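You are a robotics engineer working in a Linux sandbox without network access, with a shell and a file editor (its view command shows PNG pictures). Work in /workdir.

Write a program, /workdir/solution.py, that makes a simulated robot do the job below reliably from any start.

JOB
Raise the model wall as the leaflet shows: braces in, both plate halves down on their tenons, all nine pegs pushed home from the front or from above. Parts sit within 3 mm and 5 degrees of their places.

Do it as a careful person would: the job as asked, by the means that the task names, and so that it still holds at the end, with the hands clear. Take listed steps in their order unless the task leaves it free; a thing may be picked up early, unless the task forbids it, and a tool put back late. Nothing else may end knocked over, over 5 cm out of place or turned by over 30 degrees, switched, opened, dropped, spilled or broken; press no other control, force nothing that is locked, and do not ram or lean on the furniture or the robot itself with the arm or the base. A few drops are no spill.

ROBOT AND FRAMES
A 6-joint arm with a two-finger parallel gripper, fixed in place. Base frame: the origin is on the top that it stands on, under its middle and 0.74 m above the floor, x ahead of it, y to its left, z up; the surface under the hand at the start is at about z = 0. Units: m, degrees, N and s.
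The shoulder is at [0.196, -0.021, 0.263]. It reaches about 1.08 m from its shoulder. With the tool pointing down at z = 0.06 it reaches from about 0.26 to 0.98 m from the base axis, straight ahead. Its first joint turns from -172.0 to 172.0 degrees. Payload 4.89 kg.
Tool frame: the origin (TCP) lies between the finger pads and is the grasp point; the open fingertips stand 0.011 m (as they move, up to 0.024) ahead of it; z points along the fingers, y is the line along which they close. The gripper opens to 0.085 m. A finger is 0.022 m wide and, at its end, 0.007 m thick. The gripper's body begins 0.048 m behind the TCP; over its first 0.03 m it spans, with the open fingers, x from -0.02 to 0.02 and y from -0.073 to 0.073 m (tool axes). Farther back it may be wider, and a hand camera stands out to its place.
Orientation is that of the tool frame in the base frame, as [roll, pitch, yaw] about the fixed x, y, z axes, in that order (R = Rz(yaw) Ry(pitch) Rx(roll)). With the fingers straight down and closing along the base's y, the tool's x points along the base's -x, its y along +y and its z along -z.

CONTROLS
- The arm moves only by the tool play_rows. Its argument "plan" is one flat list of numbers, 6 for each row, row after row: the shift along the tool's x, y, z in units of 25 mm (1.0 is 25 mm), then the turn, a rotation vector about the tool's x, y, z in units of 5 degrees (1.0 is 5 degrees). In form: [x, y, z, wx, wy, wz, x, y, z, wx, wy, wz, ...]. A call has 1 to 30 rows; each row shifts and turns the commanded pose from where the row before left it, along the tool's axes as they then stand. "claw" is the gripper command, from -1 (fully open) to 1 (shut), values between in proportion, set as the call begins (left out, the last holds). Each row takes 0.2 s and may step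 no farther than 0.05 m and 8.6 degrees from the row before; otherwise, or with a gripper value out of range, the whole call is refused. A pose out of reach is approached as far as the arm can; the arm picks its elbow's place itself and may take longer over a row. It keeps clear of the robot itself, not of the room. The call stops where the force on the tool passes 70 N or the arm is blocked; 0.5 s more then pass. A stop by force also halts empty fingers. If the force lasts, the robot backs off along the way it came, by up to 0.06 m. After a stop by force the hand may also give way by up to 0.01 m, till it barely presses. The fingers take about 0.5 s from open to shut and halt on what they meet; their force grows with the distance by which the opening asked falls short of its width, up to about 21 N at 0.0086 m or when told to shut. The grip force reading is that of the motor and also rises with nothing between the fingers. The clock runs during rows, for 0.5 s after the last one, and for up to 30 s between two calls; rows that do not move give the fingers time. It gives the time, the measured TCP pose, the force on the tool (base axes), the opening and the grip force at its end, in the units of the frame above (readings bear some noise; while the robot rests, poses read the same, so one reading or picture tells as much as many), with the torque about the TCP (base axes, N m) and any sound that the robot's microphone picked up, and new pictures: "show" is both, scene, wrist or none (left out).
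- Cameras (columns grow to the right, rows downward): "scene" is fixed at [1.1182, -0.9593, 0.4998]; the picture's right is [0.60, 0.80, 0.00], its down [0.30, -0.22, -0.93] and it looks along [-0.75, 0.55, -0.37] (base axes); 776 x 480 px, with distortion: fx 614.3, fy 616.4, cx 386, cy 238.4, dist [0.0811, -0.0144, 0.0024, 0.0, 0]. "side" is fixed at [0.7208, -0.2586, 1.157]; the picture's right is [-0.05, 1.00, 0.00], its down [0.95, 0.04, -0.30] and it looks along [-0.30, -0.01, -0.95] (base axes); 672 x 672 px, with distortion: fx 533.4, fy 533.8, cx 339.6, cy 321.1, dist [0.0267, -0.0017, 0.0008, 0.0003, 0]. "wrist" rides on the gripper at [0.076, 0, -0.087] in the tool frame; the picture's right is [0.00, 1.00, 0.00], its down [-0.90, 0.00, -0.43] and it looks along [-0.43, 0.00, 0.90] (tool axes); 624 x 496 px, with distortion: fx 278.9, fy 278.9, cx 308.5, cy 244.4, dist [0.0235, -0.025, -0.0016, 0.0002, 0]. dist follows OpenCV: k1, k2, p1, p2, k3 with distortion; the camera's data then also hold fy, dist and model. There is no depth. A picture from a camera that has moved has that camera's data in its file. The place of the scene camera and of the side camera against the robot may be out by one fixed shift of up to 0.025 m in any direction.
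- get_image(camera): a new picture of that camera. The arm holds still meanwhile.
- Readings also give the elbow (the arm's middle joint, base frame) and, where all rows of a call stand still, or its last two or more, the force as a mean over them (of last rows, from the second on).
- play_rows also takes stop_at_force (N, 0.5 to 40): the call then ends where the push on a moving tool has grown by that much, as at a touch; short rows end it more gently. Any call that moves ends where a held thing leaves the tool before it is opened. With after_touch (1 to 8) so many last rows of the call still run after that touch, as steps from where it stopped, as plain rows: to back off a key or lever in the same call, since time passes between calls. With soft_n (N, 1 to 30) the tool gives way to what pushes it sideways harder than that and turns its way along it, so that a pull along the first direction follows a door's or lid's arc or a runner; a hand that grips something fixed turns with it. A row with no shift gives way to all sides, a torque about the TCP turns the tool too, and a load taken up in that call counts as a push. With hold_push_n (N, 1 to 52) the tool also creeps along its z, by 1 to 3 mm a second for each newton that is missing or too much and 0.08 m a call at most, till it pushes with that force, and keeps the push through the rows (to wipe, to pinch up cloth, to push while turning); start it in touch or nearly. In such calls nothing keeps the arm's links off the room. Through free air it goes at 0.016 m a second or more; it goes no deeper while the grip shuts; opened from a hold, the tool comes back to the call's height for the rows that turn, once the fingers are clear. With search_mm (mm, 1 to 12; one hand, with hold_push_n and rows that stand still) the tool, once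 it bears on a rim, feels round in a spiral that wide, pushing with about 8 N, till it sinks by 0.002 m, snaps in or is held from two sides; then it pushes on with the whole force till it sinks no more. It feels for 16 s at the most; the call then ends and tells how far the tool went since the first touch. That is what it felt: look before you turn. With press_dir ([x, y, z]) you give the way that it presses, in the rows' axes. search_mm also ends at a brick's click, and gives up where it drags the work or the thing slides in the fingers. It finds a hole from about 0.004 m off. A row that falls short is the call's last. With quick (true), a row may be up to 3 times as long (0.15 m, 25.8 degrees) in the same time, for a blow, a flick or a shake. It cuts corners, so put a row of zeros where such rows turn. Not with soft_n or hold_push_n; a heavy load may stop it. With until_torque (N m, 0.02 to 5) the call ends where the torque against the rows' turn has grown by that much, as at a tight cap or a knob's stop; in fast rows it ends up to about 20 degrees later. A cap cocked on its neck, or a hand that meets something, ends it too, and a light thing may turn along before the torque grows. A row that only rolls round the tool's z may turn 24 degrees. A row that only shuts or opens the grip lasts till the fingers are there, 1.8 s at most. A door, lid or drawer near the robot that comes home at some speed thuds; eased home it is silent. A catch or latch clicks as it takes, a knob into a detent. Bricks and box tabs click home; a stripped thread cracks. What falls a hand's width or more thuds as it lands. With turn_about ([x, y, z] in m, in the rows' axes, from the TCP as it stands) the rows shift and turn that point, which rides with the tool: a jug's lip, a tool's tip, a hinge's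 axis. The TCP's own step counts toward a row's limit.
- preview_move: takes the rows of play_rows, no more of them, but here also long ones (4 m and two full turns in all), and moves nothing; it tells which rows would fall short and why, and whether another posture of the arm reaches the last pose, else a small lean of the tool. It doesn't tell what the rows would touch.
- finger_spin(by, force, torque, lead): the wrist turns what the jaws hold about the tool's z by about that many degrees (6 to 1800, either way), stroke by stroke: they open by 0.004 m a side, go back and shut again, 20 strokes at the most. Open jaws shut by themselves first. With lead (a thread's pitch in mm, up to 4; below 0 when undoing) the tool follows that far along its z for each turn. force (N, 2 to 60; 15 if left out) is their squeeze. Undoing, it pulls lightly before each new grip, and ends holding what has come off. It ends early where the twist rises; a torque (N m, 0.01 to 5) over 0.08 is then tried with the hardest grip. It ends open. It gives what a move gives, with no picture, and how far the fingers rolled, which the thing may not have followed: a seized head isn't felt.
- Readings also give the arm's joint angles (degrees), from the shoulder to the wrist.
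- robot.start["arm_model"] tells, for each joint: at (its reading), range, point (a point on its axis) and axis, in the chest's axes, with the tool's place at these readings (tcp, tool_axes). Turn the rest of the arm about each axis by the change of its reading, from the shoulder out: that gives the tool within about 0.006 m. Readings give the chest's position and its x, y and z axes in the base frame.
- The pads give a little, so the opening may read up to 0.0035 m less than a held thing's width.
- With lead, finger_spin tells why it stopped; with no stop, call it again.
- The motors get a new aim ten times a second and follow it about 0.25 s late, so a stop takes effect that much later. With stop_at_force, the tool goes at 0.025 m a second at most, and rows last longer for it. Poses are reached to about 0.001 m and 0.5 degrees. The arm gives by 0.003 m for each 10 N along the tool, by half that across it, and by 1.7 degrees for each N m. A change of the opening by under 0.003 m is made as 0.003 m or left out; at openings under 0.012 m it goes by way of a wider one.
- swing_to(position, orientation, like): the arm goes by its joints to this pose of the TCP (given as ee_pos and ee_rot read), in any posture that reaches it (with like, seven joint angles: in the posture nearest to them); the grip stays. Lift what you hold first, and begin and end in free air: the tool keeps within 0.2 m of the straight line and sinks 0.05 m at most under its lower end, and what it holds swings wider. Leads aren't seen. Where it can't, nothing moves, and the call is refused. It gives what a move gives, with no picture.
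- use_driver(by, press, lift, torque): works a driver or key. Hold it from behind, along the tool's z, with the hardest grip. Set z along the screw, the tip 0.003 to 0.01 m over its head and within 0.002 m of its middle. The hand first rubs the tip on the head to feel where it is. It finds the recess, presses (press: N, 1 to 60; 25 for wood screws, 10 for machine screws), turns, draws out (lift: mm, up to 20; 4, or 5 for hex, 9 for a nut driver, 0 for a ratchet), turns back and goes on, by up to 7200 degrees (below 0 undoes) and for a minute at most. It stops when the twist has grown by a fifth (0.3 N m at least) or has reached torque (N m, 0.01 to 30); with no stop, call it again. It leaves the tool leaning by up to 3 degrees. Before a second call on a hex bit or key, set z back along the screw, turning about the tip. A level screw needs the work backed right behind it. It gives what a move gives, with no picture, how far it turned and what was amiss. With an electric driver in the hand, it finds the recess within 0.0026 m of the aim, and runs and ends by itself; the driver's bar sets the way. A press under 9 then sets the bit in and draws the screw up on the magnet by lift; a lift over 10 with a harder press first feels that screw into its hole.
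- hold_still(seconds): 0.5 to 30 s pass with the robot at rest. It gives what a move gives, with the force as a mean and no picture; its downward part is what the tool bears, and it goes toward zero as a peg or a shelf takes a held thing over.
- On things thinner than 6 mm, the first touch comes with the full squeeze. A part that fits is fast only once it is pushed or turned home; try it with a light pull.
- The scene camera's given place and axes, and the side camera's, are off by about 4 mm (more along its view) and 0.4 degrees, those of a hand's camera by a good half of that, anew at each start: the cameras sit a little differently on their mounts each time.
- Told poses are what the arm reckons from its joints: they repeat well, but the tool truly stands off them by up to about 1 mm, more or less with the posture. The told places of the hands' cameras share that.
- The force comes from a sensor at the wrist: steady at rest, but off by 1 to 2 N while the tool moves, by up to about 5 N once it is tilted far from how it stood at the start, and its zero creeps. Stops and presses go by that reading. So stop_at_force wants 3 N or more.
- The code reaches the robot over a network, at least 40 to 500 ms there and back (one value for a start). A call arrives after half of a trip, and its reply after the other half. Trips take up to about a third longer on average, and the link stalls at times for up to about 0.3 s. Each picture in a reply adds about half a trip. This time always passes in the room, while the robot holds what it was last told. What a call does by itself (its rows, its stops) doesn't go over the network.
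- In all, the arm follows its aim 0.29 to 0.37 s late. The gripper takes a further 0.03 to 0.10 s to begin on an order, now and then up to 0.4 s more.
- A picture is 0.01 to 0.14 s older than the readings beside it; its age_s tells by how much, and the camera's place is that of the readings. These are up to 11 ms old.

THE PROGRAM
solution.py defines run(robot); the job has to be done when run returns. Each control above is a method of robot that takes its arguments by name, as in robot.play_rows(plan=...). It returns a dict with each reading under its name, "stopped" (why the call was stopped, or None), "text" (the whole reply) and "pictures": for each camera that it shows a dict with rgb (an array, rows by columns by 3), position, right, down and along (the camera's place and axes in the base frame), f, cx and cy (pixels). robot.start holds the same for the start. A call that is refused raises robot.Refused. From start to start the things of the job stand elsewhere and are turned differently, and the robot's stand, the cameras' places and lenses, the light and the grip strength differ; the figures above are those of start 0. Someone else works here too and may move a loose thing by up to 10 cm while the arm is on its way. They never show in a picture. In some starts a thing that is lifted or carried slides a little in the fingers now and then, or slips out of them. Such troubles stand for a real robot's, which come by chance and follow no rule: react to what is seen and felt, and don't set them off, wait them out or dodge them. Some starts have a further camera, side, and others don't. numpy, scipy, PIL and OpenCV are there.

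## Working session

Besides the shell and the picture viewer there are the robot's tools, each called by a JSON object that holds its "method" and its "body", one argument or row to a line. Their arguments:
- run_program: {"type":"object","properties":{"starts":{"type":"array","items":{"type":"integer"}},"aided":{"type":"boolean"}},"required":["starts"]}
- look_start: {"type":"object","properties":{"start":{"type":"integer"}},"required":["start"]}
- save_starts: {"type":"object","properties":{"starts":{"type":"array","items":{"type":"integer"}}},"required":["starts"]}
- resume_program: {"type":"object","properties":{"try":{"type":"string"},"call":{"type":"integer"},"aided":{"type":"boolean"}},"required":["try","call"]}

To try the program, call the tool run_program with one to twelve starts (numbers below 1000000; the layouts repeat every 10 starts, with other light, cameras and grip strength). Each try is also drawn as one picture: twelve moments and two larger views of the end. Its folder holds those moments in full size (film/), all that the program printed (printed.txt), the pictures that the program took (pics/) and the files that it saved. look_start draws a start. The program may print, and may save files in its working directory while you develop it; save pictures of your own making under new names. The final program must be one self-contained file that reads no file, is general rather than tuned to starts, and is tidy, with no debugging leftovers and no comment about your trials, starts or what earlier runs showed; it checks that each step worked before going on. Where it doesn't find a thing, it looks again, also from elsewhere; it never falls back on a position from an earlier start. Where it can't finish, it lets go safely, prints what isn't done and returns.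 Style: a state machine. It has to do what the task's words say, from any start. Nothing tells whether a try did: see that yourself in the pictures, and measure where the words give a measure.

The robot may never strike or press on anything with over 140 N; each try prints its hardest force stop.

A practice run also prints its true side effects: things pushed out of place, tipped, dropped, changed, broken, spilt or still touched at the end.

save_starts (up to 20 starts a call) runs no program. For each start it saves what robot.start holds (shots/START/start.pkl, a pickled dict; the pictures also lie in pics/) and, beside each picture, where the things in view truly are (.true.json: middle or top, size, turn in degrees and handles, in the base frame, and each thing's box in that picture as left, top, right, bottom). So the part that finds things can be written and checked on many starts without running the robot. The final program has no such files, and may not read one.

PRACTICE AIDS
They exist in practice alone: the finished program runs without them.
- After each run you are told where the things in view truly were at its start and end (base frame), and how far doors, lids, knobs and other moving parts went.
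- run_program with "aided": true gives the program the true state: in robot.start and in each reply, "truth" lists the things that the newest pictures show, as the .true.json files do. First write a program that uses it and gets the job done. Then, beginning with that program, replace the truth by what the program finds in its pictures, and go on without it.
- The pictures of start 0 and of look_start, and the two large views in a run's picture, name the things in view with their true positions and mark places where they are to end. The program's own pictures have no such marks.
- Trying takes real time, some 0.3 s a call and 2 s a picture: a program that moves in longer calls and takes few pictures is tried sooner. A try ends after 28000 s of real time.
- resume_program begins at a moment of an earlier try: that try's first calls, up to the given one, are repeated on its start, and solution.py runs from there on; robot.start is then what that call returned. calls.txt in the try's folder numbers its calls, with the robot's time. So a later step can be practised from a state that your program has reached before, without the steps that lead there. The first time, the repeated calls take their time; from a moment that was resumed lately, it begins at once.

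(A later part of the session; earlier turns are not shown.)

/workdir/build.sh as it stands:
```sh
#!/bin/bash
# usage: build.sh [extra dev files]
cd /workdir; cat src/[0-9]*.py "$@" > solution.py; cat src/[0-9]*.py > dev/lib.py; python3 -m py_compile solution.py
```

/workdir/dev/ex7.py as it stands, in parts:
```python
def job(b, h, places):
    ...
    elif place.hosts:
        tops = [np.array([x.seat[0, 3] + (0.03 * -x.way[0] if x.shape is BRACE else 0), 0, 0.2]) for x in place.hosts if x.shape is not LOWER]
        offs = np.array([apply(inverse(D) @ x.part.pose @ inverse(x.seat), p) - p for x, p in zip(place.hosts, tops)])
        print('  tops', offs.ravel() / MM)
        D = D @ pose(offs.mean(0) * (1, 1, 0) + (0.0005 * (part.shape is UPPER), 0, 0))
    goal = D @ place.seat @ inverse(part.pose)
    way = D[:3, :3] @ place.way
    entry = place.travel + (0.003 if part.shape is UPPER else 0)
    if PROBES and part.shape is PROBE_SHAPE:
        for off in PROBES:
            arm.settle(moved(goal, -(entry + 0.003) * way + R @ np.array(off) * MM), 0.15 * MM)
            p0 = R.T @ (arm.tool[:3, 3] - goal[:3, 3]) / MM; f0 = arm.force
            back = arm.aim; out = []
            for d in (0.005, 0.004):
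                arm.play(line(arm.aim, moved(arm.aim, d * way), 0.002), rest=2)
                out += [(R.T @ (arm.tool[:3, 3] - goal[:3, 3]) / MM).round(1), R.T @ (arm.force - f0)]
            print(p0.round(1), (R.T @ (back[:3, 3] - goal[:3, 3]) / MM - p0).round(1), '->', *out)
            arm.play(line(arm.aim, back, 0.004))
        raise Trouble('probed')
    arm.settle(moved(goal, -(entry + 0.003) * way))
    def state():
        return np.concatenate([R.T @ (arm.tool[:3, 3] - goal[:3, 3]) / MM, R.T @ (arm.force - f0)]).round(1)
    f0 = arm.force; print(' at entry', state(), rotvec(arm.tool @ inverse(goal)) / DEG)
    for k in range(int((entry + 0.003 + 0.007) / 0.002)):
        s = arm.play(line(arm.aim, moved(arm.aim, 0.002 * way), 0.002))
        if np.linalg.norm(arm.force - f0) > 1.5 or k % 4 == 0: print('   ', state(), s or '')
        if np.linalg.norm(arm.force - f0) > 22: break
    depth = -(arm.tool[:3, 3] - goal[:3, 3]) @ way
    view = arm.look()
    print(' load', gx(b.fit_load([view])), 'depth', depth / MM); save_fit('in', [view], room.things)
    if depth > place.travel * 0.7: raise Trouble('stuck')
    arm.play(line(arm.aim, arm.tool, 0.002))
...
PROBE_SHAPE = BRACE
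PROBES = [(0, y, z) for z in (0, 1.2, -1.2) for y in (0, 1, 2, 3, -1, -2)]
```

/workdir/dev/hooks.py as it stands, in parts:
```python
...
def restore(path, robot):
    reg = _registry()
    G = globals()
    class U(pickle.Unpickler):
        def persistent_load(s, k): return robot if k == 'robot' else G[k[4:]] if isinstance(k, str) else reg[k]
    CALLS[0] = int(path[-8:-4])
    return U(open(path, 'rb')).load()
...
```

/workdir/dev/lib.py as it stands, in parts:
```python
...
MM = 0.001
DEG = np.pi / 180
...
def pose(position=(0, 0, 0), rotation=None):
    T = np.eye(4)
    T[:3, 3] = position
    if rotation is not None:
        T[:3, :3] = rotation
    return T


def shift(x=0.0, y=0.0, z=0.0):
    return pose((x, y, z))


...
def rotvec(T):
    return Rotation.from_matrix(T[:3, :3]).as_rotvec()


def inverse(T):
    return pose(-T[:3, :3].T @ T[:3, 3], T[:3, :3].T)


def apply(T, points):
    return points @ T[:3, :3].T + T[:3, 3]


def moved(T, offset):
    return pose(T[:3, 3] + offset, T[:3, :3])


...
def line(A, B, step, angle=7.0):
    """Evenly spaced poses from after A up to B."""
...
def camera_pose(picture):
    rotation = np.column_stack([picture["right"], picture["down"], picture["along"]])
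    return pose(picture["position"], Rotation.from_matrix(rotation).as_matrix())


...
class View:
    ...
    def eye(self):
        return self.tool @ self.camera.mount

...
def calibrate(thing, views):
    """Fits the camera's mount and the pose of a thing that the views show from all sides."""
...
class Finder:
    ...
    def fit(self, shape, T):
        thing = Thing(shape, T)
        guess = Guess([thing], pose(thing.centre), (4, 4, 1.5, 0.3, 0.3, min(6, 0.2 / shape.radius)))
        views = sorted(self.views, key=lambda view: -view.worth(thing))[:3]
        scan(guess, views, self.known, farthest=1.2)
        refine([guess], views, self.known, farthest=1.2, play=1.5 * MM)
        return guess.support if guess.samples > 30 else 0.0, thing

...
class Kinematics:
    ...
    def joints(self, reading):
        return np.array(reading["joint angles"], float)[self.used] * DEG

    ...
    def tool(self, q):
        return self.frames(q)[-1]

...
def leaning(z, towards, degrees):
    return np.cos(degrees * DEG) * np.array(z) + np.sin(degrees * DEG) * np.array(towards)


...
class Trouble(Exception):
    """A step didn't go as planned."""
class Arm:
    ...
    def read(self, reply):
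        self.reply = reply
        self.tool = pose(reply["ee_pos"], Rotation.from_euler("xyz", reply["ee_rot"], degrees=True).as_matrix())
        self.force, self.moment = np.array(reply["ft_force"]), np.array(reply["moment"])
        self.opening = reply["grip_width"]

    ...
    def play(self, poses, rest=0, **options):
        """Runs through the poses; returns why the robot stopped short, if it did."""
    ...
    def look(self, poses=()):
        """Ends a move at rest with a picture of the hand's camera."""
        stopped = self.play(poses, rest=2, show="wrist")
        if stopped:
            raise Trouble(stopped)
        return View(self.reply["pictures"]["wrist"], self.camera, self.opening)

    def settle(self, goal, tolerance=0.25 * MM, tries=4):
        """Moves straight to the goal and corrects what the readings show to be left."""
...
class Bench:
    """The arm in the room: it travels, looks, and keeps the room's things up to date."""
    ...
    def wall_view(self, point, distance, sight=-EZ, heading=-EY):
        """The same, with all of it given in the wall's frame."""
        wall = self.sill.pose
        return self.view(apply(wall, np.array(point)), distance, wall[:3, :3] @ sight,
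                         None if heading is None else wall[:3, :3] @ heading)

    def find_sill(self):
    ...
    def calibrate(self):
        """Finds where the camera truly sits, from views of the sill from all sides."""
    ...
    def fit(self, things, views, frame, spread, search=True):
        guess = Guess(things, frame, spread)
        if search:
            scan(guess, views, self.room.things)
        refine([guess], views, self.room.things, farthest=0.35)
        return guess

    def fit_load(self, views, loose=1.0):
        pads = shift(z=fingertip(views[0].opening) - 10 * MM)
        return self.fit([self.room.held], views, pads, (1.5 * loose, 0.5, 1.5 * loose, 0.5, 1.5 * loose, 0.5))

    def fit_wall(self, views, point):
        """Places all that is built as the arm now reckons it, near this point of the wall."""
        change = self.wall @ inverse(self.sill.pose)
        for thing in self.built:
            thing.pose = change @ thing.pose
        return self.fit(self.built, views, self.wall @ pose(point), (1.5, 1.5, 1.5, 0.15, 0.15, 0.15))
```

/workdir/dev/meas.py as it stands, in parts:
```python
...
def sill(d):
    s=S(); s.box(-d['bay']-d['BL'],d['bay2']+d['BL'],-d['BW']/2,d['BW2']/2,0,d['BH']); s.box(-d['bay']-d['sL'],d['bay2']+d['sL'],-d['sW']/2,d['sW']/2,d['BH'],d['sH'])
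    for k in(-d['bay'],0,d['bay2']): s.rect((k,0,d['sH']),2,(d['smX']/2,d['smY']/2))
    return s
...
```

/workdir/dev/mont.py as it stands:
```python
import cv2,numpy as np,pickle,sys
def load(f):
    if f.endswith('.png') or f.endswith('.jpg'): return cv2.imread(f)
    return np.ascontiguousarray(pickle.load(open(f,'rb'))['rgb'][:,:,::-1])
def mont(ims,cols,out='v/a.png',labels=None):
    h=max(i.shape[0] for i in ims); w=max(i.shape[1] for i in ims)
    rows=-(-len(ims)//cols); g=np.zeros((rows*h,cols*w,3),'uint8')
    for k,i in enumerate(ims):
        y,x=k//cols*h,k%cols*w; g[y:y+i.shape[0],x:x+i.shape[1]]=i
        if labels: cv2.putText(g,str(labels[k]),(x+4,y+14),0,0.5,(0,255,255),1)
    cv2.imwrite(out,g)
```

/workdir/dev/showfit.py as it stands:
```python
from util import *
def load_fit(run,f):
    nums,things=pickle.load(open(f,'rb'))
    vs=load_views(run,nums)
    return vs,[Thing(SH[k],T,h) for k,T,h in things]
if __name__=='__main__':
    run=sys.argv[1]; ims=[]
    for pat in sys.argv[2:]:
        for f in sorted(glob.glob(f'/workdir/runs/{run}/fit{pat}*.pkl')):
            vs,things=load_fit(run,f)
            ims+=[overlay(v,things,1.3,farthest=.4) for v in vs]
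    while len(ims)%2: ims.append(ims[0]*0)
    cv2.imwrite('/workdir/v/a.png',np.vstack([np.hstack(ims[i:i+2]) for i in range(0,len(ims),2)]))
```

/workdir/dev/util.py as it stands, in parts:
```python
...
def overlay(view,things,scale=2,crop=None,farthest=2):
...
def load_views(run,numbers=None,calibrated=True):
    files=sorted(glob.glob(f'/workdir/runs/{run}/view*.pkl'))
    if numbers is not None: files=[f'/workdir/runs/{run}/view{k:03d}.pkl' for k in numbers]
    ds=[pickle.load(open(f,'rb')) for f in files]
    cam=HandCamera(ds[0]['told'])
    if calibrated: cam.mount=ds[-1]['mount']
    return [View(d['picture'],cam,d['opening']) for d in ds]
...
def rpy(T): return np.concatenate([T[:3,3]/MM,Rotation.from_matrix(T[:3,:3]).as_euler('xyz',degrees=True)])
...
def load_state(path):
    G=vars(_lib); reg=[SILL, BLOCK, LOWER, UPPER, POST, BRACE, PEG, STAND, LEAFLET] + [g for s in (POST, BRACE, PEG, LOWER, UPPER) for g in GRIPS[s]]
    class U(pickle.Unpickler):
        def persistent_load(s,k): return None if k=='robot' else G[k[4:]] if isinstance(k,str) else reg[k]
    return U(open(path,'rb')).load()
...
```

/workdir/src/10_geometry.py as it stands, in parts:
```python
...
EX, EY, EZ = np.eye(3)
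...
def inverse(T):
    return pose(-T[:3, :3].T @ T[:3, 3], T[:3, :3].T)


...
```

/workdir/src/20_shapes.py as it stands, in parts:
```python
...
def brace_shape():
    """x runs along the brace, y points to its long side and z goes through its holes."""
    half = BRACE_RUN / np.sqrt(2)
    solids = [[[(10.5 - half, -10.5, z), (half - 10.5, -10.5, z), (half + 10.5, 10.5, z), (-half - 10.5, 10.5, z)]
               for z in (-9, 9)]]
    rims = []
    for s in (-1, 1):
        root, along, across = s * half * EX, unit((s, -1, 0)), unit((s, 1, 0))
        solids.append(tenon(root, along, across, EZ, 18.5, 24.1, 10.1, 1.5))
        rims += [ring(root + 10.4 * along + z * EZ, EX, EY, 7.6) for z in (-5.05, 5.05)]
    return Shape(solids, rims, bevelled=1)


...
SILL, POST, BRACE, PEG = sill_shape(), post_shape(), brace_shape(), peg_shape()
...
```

View /workdir/v/a.png

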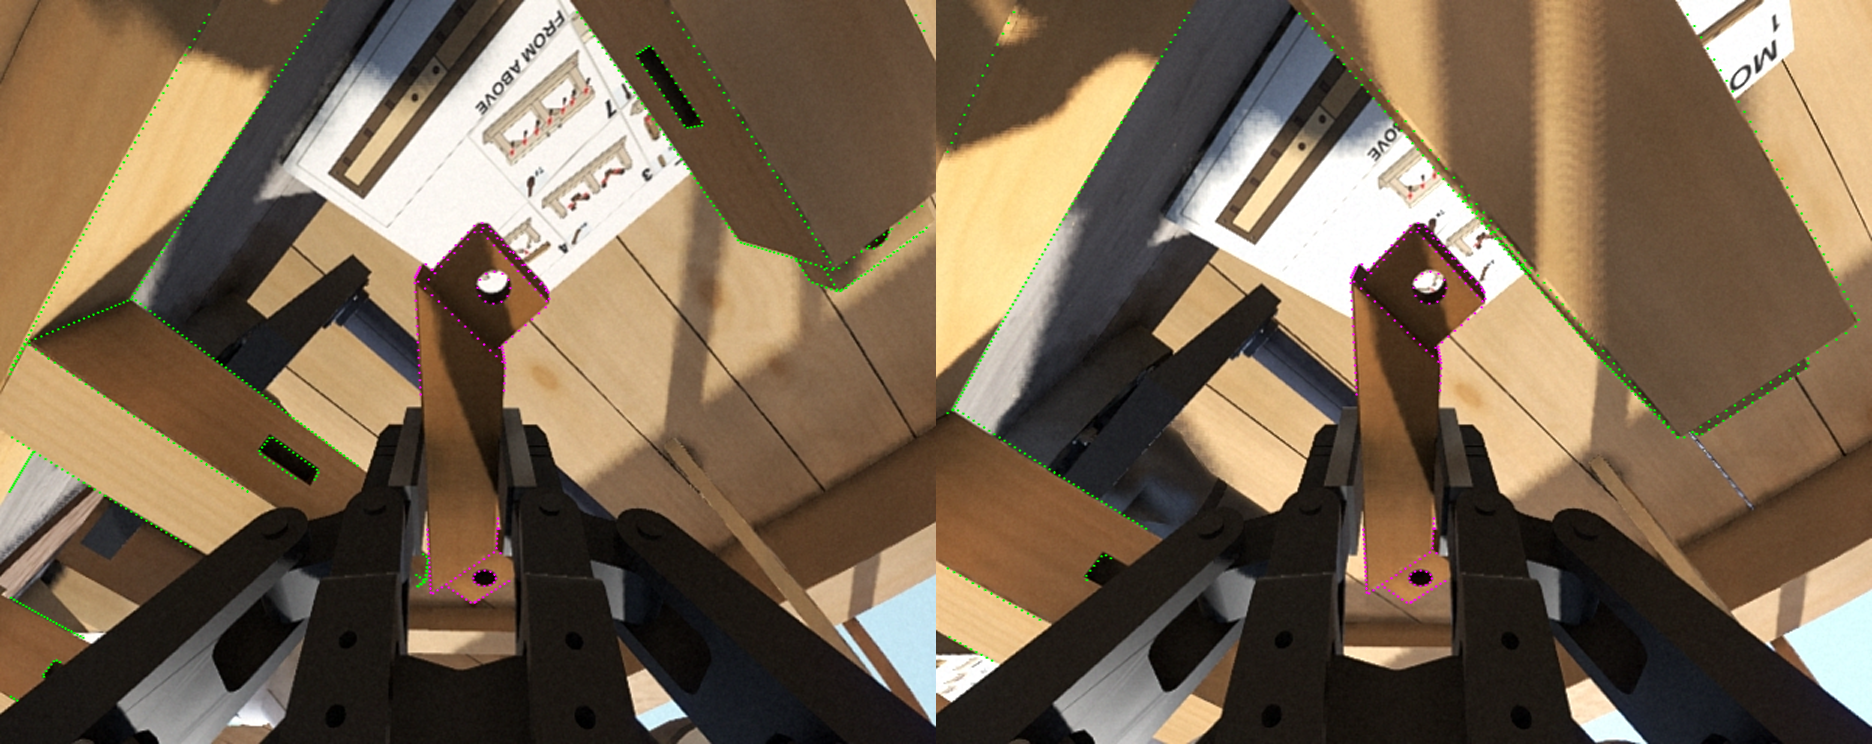

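```bash
cd /workdir && python3 - <<'E'
s=open('dev/ex7.py').read()
a=s.index("    if PROBES and"); b=s.index("        raise Trouble('probed')")
s=s[:a]+'''    if PROBES and part.shape is PROBE_SHAPE:
        tip = np.array([-42.43 - 13, -13, 0]) * MM
        host = place.hosts[0]
        for off in PROBES:
            seat = host.part.pose @ inverse(host.seat) @ place.seat
            goal = seat @ inverse(part.pose)
            def where(): return (R.T @ (apply(arm.tool @ part.pose, tip) - apply(seat, tip)) / MM).round(1)
            arm.settle(moved(goal, -(entry + 0.003) * way + R @ np.array(off) * MM), 0.15 * MM)
            f0 = arm.force; back = arm.aim; out = [where(), (R.T @ rotvec(arm.tool @ inverse(goal)) / DEG).round(1), '->']
            for d in (0.004, 0.003):
                arm.play(line(arm.aim, moved(arm.aim, d * way), 0.002), rest=2)
                out += [where(), (R.T @ (arm.force - f0)).round(1)]
            view = arm.look(line(arm.aim, back @ shift(), 0.004))
            g = b.fit_load([view]); g2 = b.fit([host.part], [view], seat @ pose(tip), (.4, .4, .4, .5, .5, .5), search=False)
            print(*out, '|', (g.x / np.repeat([MM, DEG], 3)).round(1), (R.T @ seat[:3, :3] @ g2.x[:3] / MM).round(1))
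'''+s[b:]
s=s[:s.index('PROBES = [')]+'''PROBES = [(0, y, z) for z in (1.2, 0.5, 2) for y in (1, 0, -1, 2)]
'''
open('dev/ex7.py','w').write(s)
s=open('src/20_shapes.py').read()
s=s.replace("18.5, 24.1, 10.1, 1.5)","18.8, 24.1, 10.1, 1.7)")
open('src/20_shapes.py','w').write(s)
E
./build.sh dev/hooks.py dev/ex7.py
```

```text
(no output)
```

{"method": "resume_program", "body": {
  "try": "runs/014_start1",
  "call": 112
}}

```text
start 1: the program crashed; ended at 390 s after 96 calls; force stops 0; side effects: wm brace2 is still touched; picture: runs/017_start1/film.png
truly, at the start (base frame, m): model post middle [0.527, -0.424, 0.02], turned 91.0 degrees; model post middle [0.439, -0.399, 0.02], turned 83.0 degrees; model post middle [0.544, -0.187, 0.02], turned 86.0 degrees; knee brace middle [0.422, -0.207, 0.009], turned 101.0 degrees; knee brace middle [0.433, -0.062, 0.009], turned 116.0 degrees; knee brace middle [0.539, 0.041, 0.009], turned 80.0 degrees; knee brace middle [0.428, 0.138, 0.009], turned 97.0 degrees; lower plate half middle [0.323, -0.602, 0.024], turned 171.0 degrees; upper plate half middle [0.394, -0.71, 0.024], turned 178.0 degrees; headed peg middle [0.31, 0.12, 0.037], turned 65.0 degrees; headed peg middle [0.274, 0.137, 0.037], turned 65.0 degrees; headed peg middle [0.237, 0.154, 0.037], turned 65.0 degrees; headed peg middle [0.327, 0.156, 0.037], turned 65.0 degrees; headed peg middle [0.29, 0.173, 0.037], turned 65.0 degrees; headed peg middle [0.254, 0.19, 0.037], turned 65.0 degrees; headed peg middle [0.344, 0.192, 0.037], turned 65.0 degrees
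truly, at the end (base frame, m): model post middle [0.32, -0.475, 0.114], turned -90.0 degrees; model post middle [0.32, -0.26, 0.114], turned -91.0 degrees; model post middle [0.32, -0.025, 0.114], turned 90.0 degrees; knee brace middle [0.422, -0.207, 0.009], turned 101.0 degrees; knee brace middle [0.433, -0.062, 0.009], turned 116.0 degrees; knee brace middle [0.319, -0.409, 0.162], turned -90.0 degrees; knee brace middle [0.428, 0.138, 0.009], turned 97.0 degrees; lower plate half middle [0.323, -0.602, 0.024], turned 171.0 degrees; upper plate half middle [0.394, -0.71, 0.024], turned 178.0 degrees; headed peg middle [0.31, 0.12, 0.037], turned 65.0 degrees; headed peg middle [0.274, 0.137, 0.037], turned 65.0 degrees; headed peg middle [0.237, 0.154, 0.037], turned 65.0 degrees; headed peg middle [0.327, 0.156, 0.037], turned 65.0 degrees; headed peg middle [0.29, 0.173, 0.037], turned 65.0 degrees; headed peg middle [0.254, 0.19, 0.037], turned 65.0 degrees; headed peg middle [0.344, 0.192, 0.037], turned 65.0 degrees
 s0.81 n364 e[0.03 0.02 0.08 0.18 0.06 0.02]
 wall [-1.01 -0.13  0.45  0.1   0.08  0.2 ] s0.69 n950 e[0.01 0.03 0.03 0.03 0.01 0.01]
  host [-0.15  0.36 -0.49  0.39  0.14  0.16] s0.80 n453 e[0.03 0.13 0.05 0.06 0.02 0.04] [ 0.62  0.23  0.14  0.1  -0.03 -0.2 ]
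[21.2  1.3  1.5] [-0.   0.1 -0.2] -> [17.3  0.7  1.3] [ 0.2  0.  -0.9] [14.4  0.6  1.2] [ 0.4  0.4 -1.4] | [-0.1 -0.   0.2 -0.  -0.1 -0. ] [-0.2 -0.4  0.4]
[22.  -0.5  1.7] [-0.3 -0.2  0.2] -> [18.5  0.   1.6] [ 0.1 -0.3  1.4] [15.9  0.9  1.5] [2.4 1.  1.8] | [ 0.  -0.  -0.  -0.1  0.   0. ] [-0.2 -0.  -0.1]
[21.9 -1.7  1.8] [ 0.1 -0.2  0.2] -> [17.8 -1.4  1.6] [ 1.3 -0.   0.8] [17.1 -1.1  1.7] [8.4 0.4 2.4] | [ 0.1  0.  -0.1 -0.3  0.1 -0.1] [ 0.   0.6 -0.4]
[21.5  2.   1.1] [-0.4 -0.1 -0.1] -> [18.2  1.7  1.3] [ 0.3 -0.4 -0. ] [14.9  1.5  1.1] [ 0.6 -0.2 -0.2] | [-0.  0. -0.  0. -0.  0.] [ 0.1 -0.4 -0.1]
[22.   1.9  1. ] [-0.   0.2 -0.3] -> [17.8  1.2  0.8] [-0.1  0.4  1. ] [14.6  1.7  0.9] [0.4 0.3 1. ] | [-0.  -0.   0.1 -0.2 -0.1  0. ] [ 0.3 -0.3 -0.5]
[20.2  0.5  0.7] [ 0.2  0.3 -0.2] -> [17.4  0.4  1.3] [2.2 0.7 2.8] [15.4  0.3  2.1] [6.6 0.7 6.3] | [-0.   0.  -0.  -0.1 -0.   0.1] [ 0.2 -1.  -0.5]
[21.6 -1.6  0.2] [-0.3 -0.1  0.2] -> [17.6 -1.2  0.9] [2.  0.2 2.2] [16.4 -1.1  1.2] [ 8.  -1.7  5.4] | [-0. -0. -0. -0. -0.  0.] [0.  0.2 0.1]
[21.4  1.3  1.2] [ 0.2  0.4 -0. ] -> [17.5  1.4  1.6] [ 1.8 -0.2  1.5] [15.5  1.6  2.6] [ 4.6 -0.4  6.6] | [-0. -0.  0. -0. -0.  0.] [-0.4  0.9  0.7]
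[22.2  0.2  1.8] [-0.2 -0.4  0.1] -> [17.8  0.3  1.8] [0.5 0.5 0.3] [14.7  0.7  1.7] [ 0.2  0.7 -0.1] | [ 0. -0. -0. -0.  0. -0.] [-0.  -0.   0.1]
[21.7  0.1  2.3] [ 0.2 -0.1 -0.1] -> [18.2  0.8  2.2] [-0.3 -0.2  0.4] [15.2  0.6  1.9] [-0.1  0.3  0.5] | [-0.2 -0.   0.2  0.1 -0.1 -0.1] [-0.1 -0.  -0.3]
[22.3 -1.2  1.9] [0.1 0.2 0.2] -> [18.8 -1.6  1.9] [0.3 0.3 0.5] [17.1 -0.9  2.1] [7.6 1.2 2.6] | [ 0.2  0.  -0.2 -0.1  0.1 -0. ] [-0.1  0.7  0.7]
[21.9  2.5  1.8] [-0.2 -0.1  0.2] -> [17.8  1.7  1.8] [0.6 0.3 0.2] [14.6  2.   1.4] [-0.4  0.1 -0.9] | [-0.1 -0.   0.1  0.2 -0.1 -0. ] [ 0.  0. -0.]
Traceback (most recent call last):
  File "solution.py", line 1394, in run
    job(b, h, places)
    ~~~^^^^^^^^^^^^^^
  File "solution.py", line 1359, in job
    raise Trouble('probed')
<run_path>.Trouble: probed
```

```bash
cd /workdir && head -8 $(ls -d runs/* | tail -1)/printed.txt
```

```text
brace 1 lying [-0.08 -0.55 -0.79  0.14 -0.07  0.14] s0.94 n251 e[0.04 0.09 0.21 0.15 0.18 0.04]
 approach None [ 0.48 -0.79 -0.7  -0.16  0.19 -0.2 ] width 0.0213 26.3 [-0.1 -0.3 -0.3]
 held None [-0.3   0.03 -0.8   0.55  0.25 -0.1 ] s0.89 n182 e[0.04 0.02 0.1  0.22 0.08 0.03] [ 0.  -0.5 -1. ]
 load [-0.   -0.04 -0.07  0.17 -0.07  0.05] s0.81 n364 e[0.03 0.02 0.08 0.18 0.06 0.02]
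 wall [-1.01 -0.13  0.45  0.1   0.08  0.2 ] s0.69 n950 e[0.01 0.03 0.03 0.03 0.01 0.01]
  host [-0.15  0.36 -0.49  0.39  0.14  0.16] s0.80 n453 e[0.03 0.13 0.05 0.06 0.02 0.04] [ 0.62  0.23  0.14  0.1  -0.03 -0.2 ]
[21.2  1.3  1.5] [-0.   0.1 -0.2] -> [17.3  0.7  1.3] [ 0.2  0.  -0.9] [14.4  0.6  1.2] [ 0.4  0.4 -1.4] | [-0.1 -0.   0.2 -0.  -0.1 -0. ] [-0.2 -0.4  0.4]
[22.  -0.5  1.7] [-0.3 -0.2  0.2] -> [18.5  0.   1.6] [ 0.1 -0.3  1.4] [15.9  0.9  1.5] [2.4 1.  1.8] | [ 0.  -0.  -0.  -0.1  0.   0. ] [-0.2 -0.  -0.1]
```

```bash
cd /workdir/dev && export OMP_NUM_THREADS=1 OPENBLAS_NUM_THREADS=1; cat > t16.py <<'E'
from showfit import *
run='017_start1'
f=lambda n:glob.glob(f'/workdir/runs/{run}/fit*_{n}.pkl')[0]
vs,things=load_fit(run,f('stand'))
load=[t for t in things if t.held][0]
post=[t for t in things if t.shape is POST][2]
V=load_views(run,[4,12])
ims=[]
for v in V:
    B=inverse(post.pose)@v.tool@load.pose
    print('eye',apply(inverse(post.pose),v.eye[:3,3])*1e3,'brace in post',rpy(B))
    print(np.round(apply(B,BRACE.solids[1])*1e3,1)[4:8])
    ims.append(overlay(v,things,6,(290,110,450,270),.4))
mont(ims,2,'/workdir/v/a.png')
E
python3 t16.py
```

```text
eye [  17.676 -101.827   60.967] brace in post [ 70.643  -0.213 114.488 -90.354 -45.001   0.132]
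[[23.5 -5.2 96.6]
 [23.5 -5.3 72.5]
 [23.6  4.8 72.4]
 [23.6  4.9 96.5]]
eye [  17.872 -102.515   62.355] brace in post [ 70.504  -0.343 115.139 -91.292 -45.464   0.742]
[[23.5 -5.5 96.9]
 [23.7 -5.9 72.8]
 [23.8  4.2 72.6]
 [23.6  4.6 96.7]]
```

View /workdir/v/a.png

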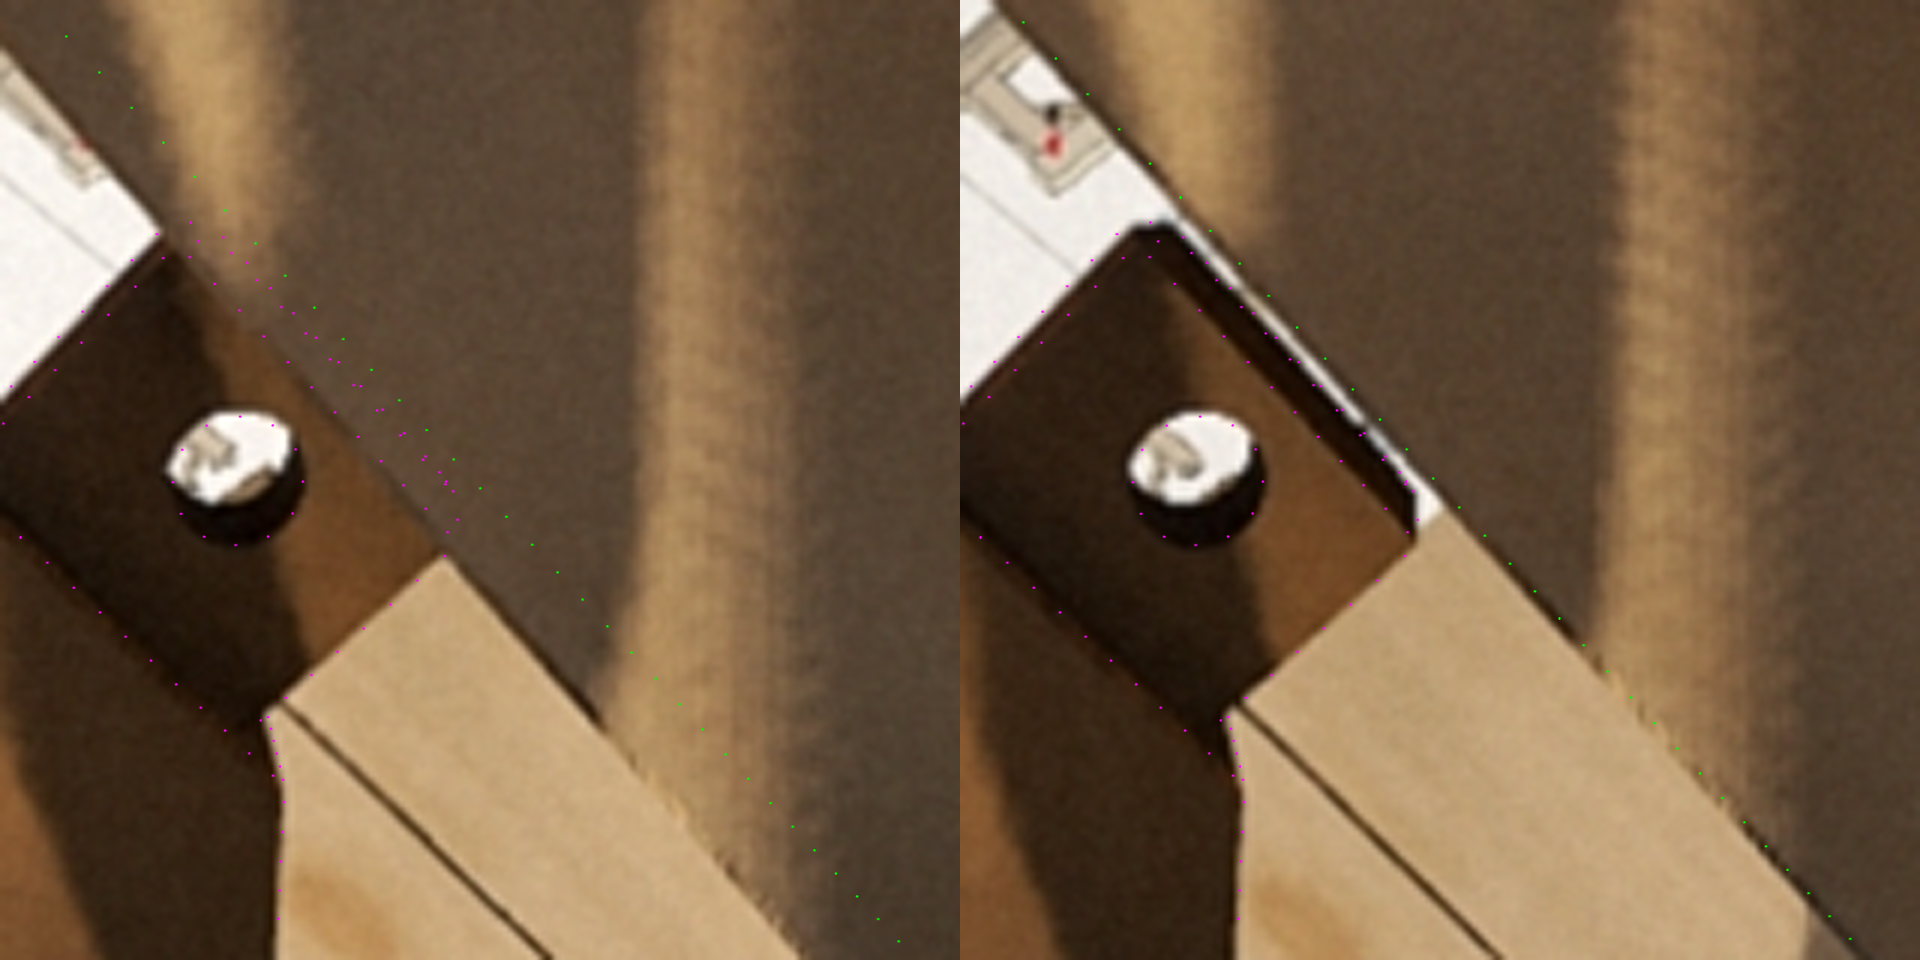

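```bash
cd /workdir/dev && export OMP_NUM_THREADS=1 OPENBLAS_NUM_THREADS=1; cat > t17.py <<'E'
from util import *
for f in sorted(glob.glob('/workdir/runs/01[14]*/state*.pkl')):
    b,_=load_state(f); a=b.arm
    p=a.reply['pictures'].get('wrist')
    if p: print(f[-24:],rpy(inverse(a.tool)@camera_pose(p)),rpy(a.camera.told),a.reply['ee_rot'],p.get('age_s'))
for k in (0,1,2,3,11):
    s=pickle.load(open(f'/workdir/shots/{k}/start.pkl','rb')); p=s['pictures']['wrist']
    T=pose(s["ee_pos"], Rotation.from_euler("xyz", s["ee_rot"], degrees=True).as_matrix())
    print(k,rpy(inverse(T)@camera_pose(p)),p['position'],s['ee_pos'],s['ee_rot'])
print({k:v for k,v in p.items() if k!='rgb'})
E
python3 t17.py
```

```text
011_start1/state0011.pkl [ 75.345  -0.351 -86.317 -25.604   0.057  89.963] [ 75.6    -0.5   -86.2   -25.581   0.062  89.941] [179.9, -11.8, -179.9] 0.037
011_start1/state0044.pkl [ 75.642   0.451 -86.391 -25.338   0.065  90.04 ] [ 75.6    -0.5   -86.2   -25.581   0.062  89.941] [179.9, 46.1, 90.1] 0.022
011_start1/state0078.pkl [ 76.025  -0.029 -86.266 -25.362   0.11   90.051] [ 75.6    -0.5   -86.2   -25.581   0.062  89.941] [179.3, 60.3, 89.5] 0.019
014_start1/state0078.pkl [ 76.025  -0.029 -86.266 -25.362   0.11   90.051] [ 75.6    -0.5   -86.2   -25.581   0.062  89.941] [179.3, 60.3, 89.5] 0.019
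014_start1/state0112.pkl [ 76.576  -0.201 -86.78  -25.59   -0.045  89.956] [ 75.6    -0.5   -86.2   -25.581   0.062  89.941] [179.6, 45.8, -90.4] 0.025
014_start1/state0146.pkl [ 76.36   -0.062 -87.268 -25.445  -0.015  89.933] [ 75.6    -0.5   -86.2   -25.581   0.062  89.941] [90.2, 45.4, -90.6] 0.031
0 [ 75.301   0.117 -86.7   -25.394  -0.045  89.891] [ 0.049 -0.459  0.34 ] [0.1246, -0.4591, 0.2533] [-179.9, 0.0, 179.9]
1 [ 75.6    -0.5   -86.2   -25.581   0.062  89.941] [ 0.425 -0.028  0.348] [0.5011, -0.0278, 0.2618] [-180.0, 0.0, -180.0]
2 [ 75.5     0.5   -86.3   -25.468   0.023  89.899] [ 0.413 -0.325  0.343] [0.4883, -0.3257, 0.2565] [-180.0, 0.0, -180.0]
3 [ 75.5     0.3   -86.4   -25.614   0.024  89.973] [0.567 0.053 0.395] [0.6428, 0.0527, 0.3084] [180.0, 0.0, -180.0]
11 [ 76.5     0.1   -86.1   -25.499   0.005  89.903] [ 0.376 -0.368  0.426] [0.4523, -0.368, 0.3403] [180.0, 0.0, -180.0]
{'position': array([ 0.376, -0.368,  0.426]), 'right': array([-0.002,  1.   ,  0.   ]), 'down': array([0.903, 0.002, 0.43 ]), 'along': array([ 0.43 ,  0.001, -0.903]), 'f': 278.9, 'cx': 308.5, 'cy': 244.4, 'fy': 278.9, 'dist': array([ 0.024, -0.025, -0.002,  0.   ,  0.   ]), 'model': 'radial', 'age_s': 0.033}
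```

```bash
cd /workdir && cat > dev/ex8.py <<'E'

def run(robot):
    b, places = restore('/workdir/runs/014_start1/state0112.pkl', robot)
    arm = b.arm; out = []
    T0 = arm.aim
    steps = [(0,0,0)]*3 + [(.5,0,0)]*6 + [(0,.5,0)]*6 + [(0,0,.5)]*4 + [(-.5,-.5,-.5)]*6 + [(0,0,0)]*2
    for st in steps:
        v = arm.look([moved(arm.aim, np.array(st) * MM)])
        g = b.fit_wall([v], np.array([.235, 0, .1]))
        cam = camera_pose(arm.reply['pictures']['wrist'])
        true = b.wall @ inverse(b.sill.pose) @ v.tool
        out.append((arm.aim, arm.tool, v.tool, true, arm.kinematics.tool(arm.kinematics.joints(arm.reply))))
    A = np.array([[np.concatenate([(T[:3, 3] - T0[:3, 3]) / MM, rotvec(T @ inverse(T0)) / DEG]) for T in row] for row in out])
    pickle.dump(A, open('A.pkl', 'wb'))
E
./build.sh dev/hooks.py dev/ex8.py
```

```text
(no output)
```

{"method": "resume_program", "body": {
  "try": "runs/014_start1",
  "call": 112
}}

```text
start 1: the program ran to its end; ended at 270 s after 27 calls; force stops 0; side effects: none; picture: runs/018_start1/film.png
truly, at the start (base frame, m): model post middle [0.527, -0.424, 0.02], turned 91.0 degrees; model post middle [0.439, -0.399, 0.02], turned 83.0 degrees; model post middle [0.544, -0.187, 0.02], turned 86.0 degrees; knee brace middle [0.422, -0.207, 0.009], turned 101.0 degrees; knee brace middle [0.433, -0.062, 0.009], turned 116.0 degrees; knee brace middle [0.539, 0.041, 0.009], turned 80.0 degrees; knee brace middle [0.428, 0.138, 0.009], turned 97.0 degrees; lower plate half middle [0.323, -0.602, 0.024], turned 171.0 degrees; upper plate half middle [0.394, -0.71, 0.024], turned 178.0 degrees; headed peg middle [0.31, 0.12, 0.037], turned 65.0 degrees; headed peg middle [0.274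, 0.137, 0.037], turned 65.0 degrees; headed peg middle [0.237, 0.154, 0.037], turned 65.0 degrees; headed peg middle [0.327, 0.156, 0.037], turned 65.0 degrees; headed peg middle [0.29, 0.173, 0.037], turned 65.0 degrees; headed peg middle [0.254, 0.19, 0.037], turned 65.0 degrees; headed peg middle [0.344, 0.192, 0.037], turned 65.0 degrees
truly, at the end (base frame, m): model post middle [0.32, -0.475, 0.114], turned -90.0 degrees; model post middle [0.32, -0.26, 0.114], turned -91.0 degrees; model post middle [0.32, -0.025, 0.114], turned 90.0 degrees; knee brace middle [0.422, -0.207, 0.009], turned 101.0 degrees; knee brace middle [0.433, -0.062, 0.009], turned 116.0 degrees; knee brace middle [0.539, 0.041, 0.009], turned 80.0 degrees; knee brace middle [0.428, 0.138, 0.009], turned 97.0 degrees; lower plate half middle [0.323, -0.602, 0.024], turned 171.0 degrees; upper plate half middle [0.394, -0.71, 0.024], turned 178.0 degrees; headed peg middle [0.31, 0.12, 0.037], turned 65.0 degrees; headed peg middle [0.274, 0.137, 0.037], turned 65.0 degrees; headed peg middle [0.237, 0.154, 0.037], turned 65.0 degrees; headed peg middle [0.327, 0.156, 0.037], turned 65.0 degrees; headed peg middle [0.29, 0.173, 0.037], turned 65.0 degrees; headed peg middle [0.254, 0.19, 0.037], turned 65.0 degrees; headed peg middle [0.344, 0.192, 0.037], turned 65.0 degrees
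```

```bash
cd /workdir && python3 - <<'E'
import pickle,glob,numpy as np
np.set_printoptions(precision=2,suppress=True,linewidth=200,floatmode='fixed',sign=' ')
A=pickle.load(open(sorted(glob.glob('runs/*/A.pkl'))[-1],'rb'))
print('aim | ee | cam | seen | fk | ee rot | cam rot')
for r in A: print(r[0,:3].round(1),r[1,:3],r[2,:3],r[3,:3],r[4,:3],r[1,3:],r[2,3:])
for k in (1,2,4): print(k,(A[:,k]-A[:,3]).std(0))
E
```

```text
aim | ee | cam | seen | fk | ee rot | cam rot
[ 0.00  0.00  0.00] [ 1.54 -1.13 -0.33] [ 1.53 -2.32 -0.26] [ 2.82 -1.91 -0.25] [ 1.44 -1.76 -0.28] [-0.20  0.21  0.02] [-0.17  0.15 -0.08]
[ 0.00  0.00  0.00] [ 1.44 -1.13 -0.33] [ 1.53 -2.32 -0.36] [ 2.82 -2.01 -0.23] [ 1.44 -1.76 -0.28] [-0.20  0.21  0.02] [-0.17  0.15 -0.08]
[ 0.00  0.00  0.00] [ 1.54 -1.13 -0.33] [ 1.53 -2.32 -0.36] [ 2.82 -1.98 -0.21] [ 1.44 -1.76 -0.28] [-0.20  0.21  0.02] [-0.17  0.15 -0.08]
[ 0.50  0.00  0.00] [ 1.54 -1.13 -0.33] [ 1.54 -2.32 -0.26] [ 2.83 -2.02 -0.21] [ 1.44 -1.76 -0.28] [-0.20  0.21  0.02] [-0.17  0.15 -0.08]
[ 1.00  0.00  0.00] [ 2.64 -0.83 -0.33] [ 2.47 -1.83 -0.40] [ 3.79 -1.35 -0.18] [ 2.40 -1.43 -0.19] [-0.20  0.21  0.02] [-0.18  0.13 -0.10]
[ 1.50  0.00  0.00] [ 2.64 -0.83 -0.33] [ 2.46 -1.83 -0.40] [ 3.78 -1.35 -0.17] [ 2.40 -1.43 -0.19] [-0.20  0.21  0.02] [-0.18  0.13 -0.09]
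[ 2.00  0.00  0.00] [ 3.84 -1.43 -0.33] [ 3.94 -2.53 -0.58] [ 5.06 -2.08 -0.33] [ 3.87 -2.13 -0.27] [-0.20  0.21  0.02] [-0.17  0.14 -0.08]
[ 2.50  0.00  0.00] [ 3.84 -1.43 -0.23] [ 3.93 -2.53 -0.58] [ 5.05 -2.09 -0.30] [ 3.87 -2.13 -0.27] [-0.20  0.21  0.02] [-0.18  0.14 -0.08]
[ 3.00  0.00  0.00] [ 4.94 -1.03 -0.43] [ 4.52 -2.13 -0.79] [ 6.00 -1.75 -0.37] [ 4.84 -0.85 -0.39] [-0.20  0.21  0.02] [-0.18  0.13 -0.08]
[ 3.00  0.50  0.00] [ 4.94 -1.03 -0.43] [ 4.52 -2.13 -0.79] [ 5.99 -1.81 -0.38] [ 4.84 -0.85 -0.39] [-0.20  0.21  0.02] [-0.18  0.13 -0.07]
[ 3.00  1.00  0.00] [ 4.34 -0.13 -0.53] [ 4.31 -1.23 -0.71] [ 5.62 -0.88 -0.30] [ 4.60 -0.35 -0.07] [-0.20  0.21  0.02] [-0.19  0.14 -0.07]
[ 3.00  1.50  0.00] [ 4.34 -0.13 -0.53] [ 4.30 -1.23 -0.70] [ 5.62 -0.96 -0.26] [ 4.60 -0.35 -0.07] [-0.20  0.21  0.02] [-0.19  0.14 -0.06]
[ 3.00  2.00  0.00] [ 4.74  0.97 -0.53] [ 5.03 -0.33 -0.57] [ 6.06  0.26 -0.41] [ 4.91  0.67 -0.42] [-0.20  0.21  0.02] [-0.17  0.14 -0.08]
[ 3.00  2.50  0.00] [ 4.74  0.97 -0.63] [ 5.03 -0.23 -0.57] [ 6.07  0.27 -0.39] [ 4.91  0.67 -0.42] [-0.20  0.21  0.02] [-0.17  0.14 -0.08]
[ 3.00  3.00  0.00] [ 4.44  1.57 -0.53] [ 4.24  0.87 -0.72] [ 5.71  1.31 -0.55] [ 4.59  1.34 -0.41] [-0.20  0.21  0.02] [-0.20  0.14 -0.08]
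[ 3.00  3.00  0.50] [ 4.44  1.57 -0.53] [ 4.24  0.87 -0.82] [ 5.72  1.29 -0.49] [ 4.59  1.34 -0.41] [-0.20  0.21  0.02] [-0.20  0.14 -0.08]
[ 3.00  3.00  1.00] [ 4.24  1.77  0.57] [ 4.44  0.67  0.10] [ 5.73  1.31  0.42] [ 4.39  1.74  0.50] [-0.20  0.21  0.02] [-0.18  0.15 -0.08]
[ 3.00  3.00  1.50] [ 4.24  1.77  0.57] [ 4.44  0.67  0.10] [ 5.74  1.28  0.48] [ 4.39  1.74  0.50] [-0.20  0.21  0.02] [-0.18  0.15 -0.08]
[ 3.00  3.00  2.00] [ 4.44  1.87  1.47] [ 4.30  0.77  1.33] [ 5.74  1.09  1.45] [ 4.52  1.48  1.41] [-0.20  0.21  0.02] [-0.17  0.16 -0.06]
[ 2.50  2.50  1.50] [ 4.44  1.87  1.47] [ 4.30  0.77  1.34] [ 5.74  0.94  1.43] [ 4.52  1.48  1.41] [-0.20  0.21  0.02] [-0.17  0.16 -0.06]
[ 2.00  2.00  1.00] [ 3.64  1.27  0.17] [ 3.45  0.27  0.22] [ 4.85  0.70  0.27] [ 3.35  0.63  0.31] [-0.20  0.21  0.02] [-0.18  0.13 -0.09]
[ 1.50  1.50  0.50] [ 3.14  0.17  0.37] [ 3.03 -1.13  0.01] [ 4.18  0.68 -0.23] [ 2.96 -0.22  0.36] [-0.20  0.21  0.02] [-0.18  0.14 -0.08]
[ 1.00  1.00  0.00] [ 3.04  0.07 -0.43] [ 2.95 -1.13 -0.67] [ 2.94 -1.53 -1.00] [ 2.84  0.05 -0.55] [-0.20  0.21  0.02] [-0.17  0.16 -0.09]
[ 0.50  0.50 -0.50] [ 2.24 -0.43 -0.63] [ 2.02 -1.53 -0.88] [ 2.01 -2.33 -1.55] [ 1.79 -0.12 -0.94] [-0.20  0.21  0.02] [-0.18  0.14 -0.07]
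[ 0.00  0.00 -1.00] [ 1.94 -0.43 -1.73] [ 2.01 -1.53 -2.08] [ 1.98 -3.13 -3.39] [ 2.06 -0.69 -1.54] [-0.20  0.21  0.02] [-0.17  0.15 -0.07]
[ 0.00  0.00 -1.00] [ 1.94 -0.43 -1.73] [ 2.10 -1.53 -2.08] [ 2.05 -4.71 -4.69] [ 2.06 -0.69 -1.54] [-0.20  0.21  0.02] [-0.18  0.15 -0.07]
[ 0.00  0.00 -1.00] [ 1.94 -0.43 -1.73] [ 2.11 -1.53 -2.08] [ 2.00 -7.84 -7.26] [ 2.06 -0.69 -1.54] [-0.20  0.21  0.02] [-0.18  0.15 -0.07]
1 [ 0.51  1.50  1.21  0.08  0.12  0.07]
2 [ 0.54  1.49  1.16  0.07  0.13  0.07]
4 [ 0.49  1.56  1.23  0.09  0.15  0.07]
```

```bash
cd /workdir && python3 - <<'E'
s=open('src/10_geometry.py').read()
s=s.replace("    return pose(-T[:3, :3].T @ T[:3, 3], T[:3, :3].T)\n","    return np.linalg.inv(T)\n")
open('src/10_geometry.py','w').write(s)
E
cat > dev/ex8.py <<'E'

def run(robot):
    b = Bench(robot); arm = b.arm; out = []
    look = arm.look
    def logged(poses=()):
        v = look(poses); out.append((arm.reply['t'], arm.tool, camera_pose(arm.reply['pictures']['wrist']), arm.aim)); return v
    arm.look = logged
    b.find_sill(); b.calibrate()
    rng = np.random.default_rng(0)
    for k in range(22):
        a = rng.uniform(0, 360)
        try: b.wall_view((rng.choice([-.215, 0, .235]), 0, .04), rng.uniform(.15, .22), leaning(EX, EY, a) * rng.uniform(.2, 1.2) - EZ, leaning(EX, EY, rng.uniform(0, 360)))
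        except Trouble as e: print(e)
    pickle.dump((out, b.sill.pose), open('A.pkl', 'wb'))
E
./build.sh dev/hooks.py dev/ex8.py
```

```text
(no output)
```

{"method": "run_program", "body": {
  "starts": [1,4]
}}

```text
start 1: the program ran to its end; ended at 118 s after 57 calls; force stops 0; side effects: none; picture: runs/019_start1/film.png
truly, at the start (base frame, m): model post middle [0.527, -0.424, 0.02], turned 91.0 degrees; model post middle [0.439, -0.399, 0.02], turned 83.0 degrees; model post middle [0.544, -0.187, 0.02], turned 86.0 degrees; knee brace middle [0.422, -0.207, 0.009], turned 101.0 degrees; knee brace middle [0.433, -0.062, 0.009], turned 116.0 degrees; knee brace middle [0.539, 0.041, 0.009], turned 80.0 degrees; knee brace middle [0.428, 0.138, 0.009], turned 97.0 degrees; lower plate half middle [0.323, -0.602, 0.024], turned 171.0 degrees; upper plate half middle [0.394, -0.71, 0.024], turned 178.0 degrees; headed peg middle [0.31, 0.12, 0.037], turned 65.0 degrees; headed peg middle [0.274, 0.137, 0.037], turned 65.0 degrees; headed peg middle [0.237, 0.154, 0.037], turned 65.0 degrees; headed peg middle [0.327, 0.156, 0.037], turned 65.0 degrees; headed peg middle [0.29, 0.173, 0.037], turned 65.0 degrees; headed peg middle [0.254, 0.19, 0.037], turned 65.0 degrees; headed peg middle [0.344, 0.192, 0.037], turned 65.0 degrees
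truly, at the end (base frame, m): model post middle [0.527, -0.424, 0.02], turned 91.0 degrees; model post middle [0.439, -0.399, 0.02], turned 83.0 degrees; model post middle [0.544, -0.187, 0.02], turned 86.0 degrees; knee brace middle [0.422, -0.207, 0.009], turned 101.0 degrees; knee brace middle [0.433, -0.062, 0.009], turned 116.0 degrees; knee brace middle [0.539, 0.041, 0.009], turned 80.0 degrees; knee brace middle [0.428, 0.138, 0.009], turned 97.0 degrees; lower plate half middle [0.323, -0.602, 0.024], turned 171.0 degrees; upper plate half middle [0.394, -0.71, 0.024], turned 178.0 degrees; headed peg middle [0.31, 0.12, 0.037], turned 65.0 degrees; headed peg middle [0.274, 0.137, 0.037], turned 65.0 degrees; headed peg middle [0.237, 0.154, 0.037], turned 65.0 degrees; headed peg middle [0.327, 0.156, 0.037], turned 65.0 degrees; headed peg middle [0.29, 0.173, 0.037], turned 65.0 degrees; headed peg middle [0.254, 0.19, 0.037], turned 65.0 degrees; headed peg middle [0.344, 0.192, 0.037], turned 65.0 degrees

start 4: the program ran to its end; ended at 123 s after 57 calls; force stops 0; side effects: none; picture: runs/019_start4/film.png
truly, at the start (base frame, m): model post middle [0.678, 0.052, 0.02], turned 139.0 degrees; model post middle [0.598, 0.002, 0.02], turned 138.0 degrees; model post middle [0.527, 0.225, 0.02], turned 155.0 degrees; knee brace middle [0.458, 0.126, 0.009], turned 133.0 degrees; knee brace middle [0.332, 0.291, 0.009], turned 152.0 degrees; knee brace middle [0.362, 0.365, 0.009], turned 129.0 degrees; knee brace middle [0.218, 0.462, 0.009], turned 98.0 degrees; lower plate half middle [0.687, -0.157, 0.024], turned 43.0 degrees; upper plate half middle [0.736, -0.27, 0.024], turned -150.0 degrees; headed peg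 middle [0.156, 0.322, 0.037], turned 107.0 degrees; headed peg middle [0.118, 0.31, 0.037], turned 107.0 degrees; headed peg middle [0.08, 0.298, 0.037], turned 107.0 degrees; headed peg middle [0.144, 0.36, 0.037], turned 107.0 degrees; headed peg middle [0.106, 0.348, 0.037], turned 107.0 degrees; headed peg middle [0.068, 0.336, 0.037], turned 107.0 degrees; headed peg middle [0.132, 0.399, 0.037], turned 107.0 degrees
truly, at the end (base frame, m): model post middle [0.678, 0.052, 0.02], turned 139.0 degrees; model post middle [0.598, 0.002, 0.02], turned 138.0 degrees; model post middle [0.527, 0.225, 0.02], turned 155.0 degrees; knee brace middle [0.458, 0.126, 0.009], turned 133.0 degrees; knee brace middle [0.332, 0.291, 0.009], turned 152.0 degrees; knee brace middle [0.362, 0.365, 0.009], turned 129.0 degrees; knee brace middle [0.218, 0.462, 0.009], turned 98.0 degrees; lower plate half middle [0.687, -0.157, 0.024], turned 43.0 degrees; upper plate half middle [0.736, -0.27, 0.024], turned -150.0 degrees; headed peg middle [0.156, 0.322, 0.037], turned 107.0 degrees; headed peg middle [0.118, 0.31, 0.037], turned 107.0 degrees; headed peg middle [0.08, 0.298, 0.037], turned 107.0 degrees; headed peg middle [0.144, 0.36, 0.037], turned 107.0 degrees; headed peg middle [0.106, 0.348, 0.037], turned 107.0 degrees; headed peg middle [0.068, 0.336, 0.037], turned 107.0 degrees; headed peg middle [0.132, 0.399, 0.037], turned 107.0 degrees
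```

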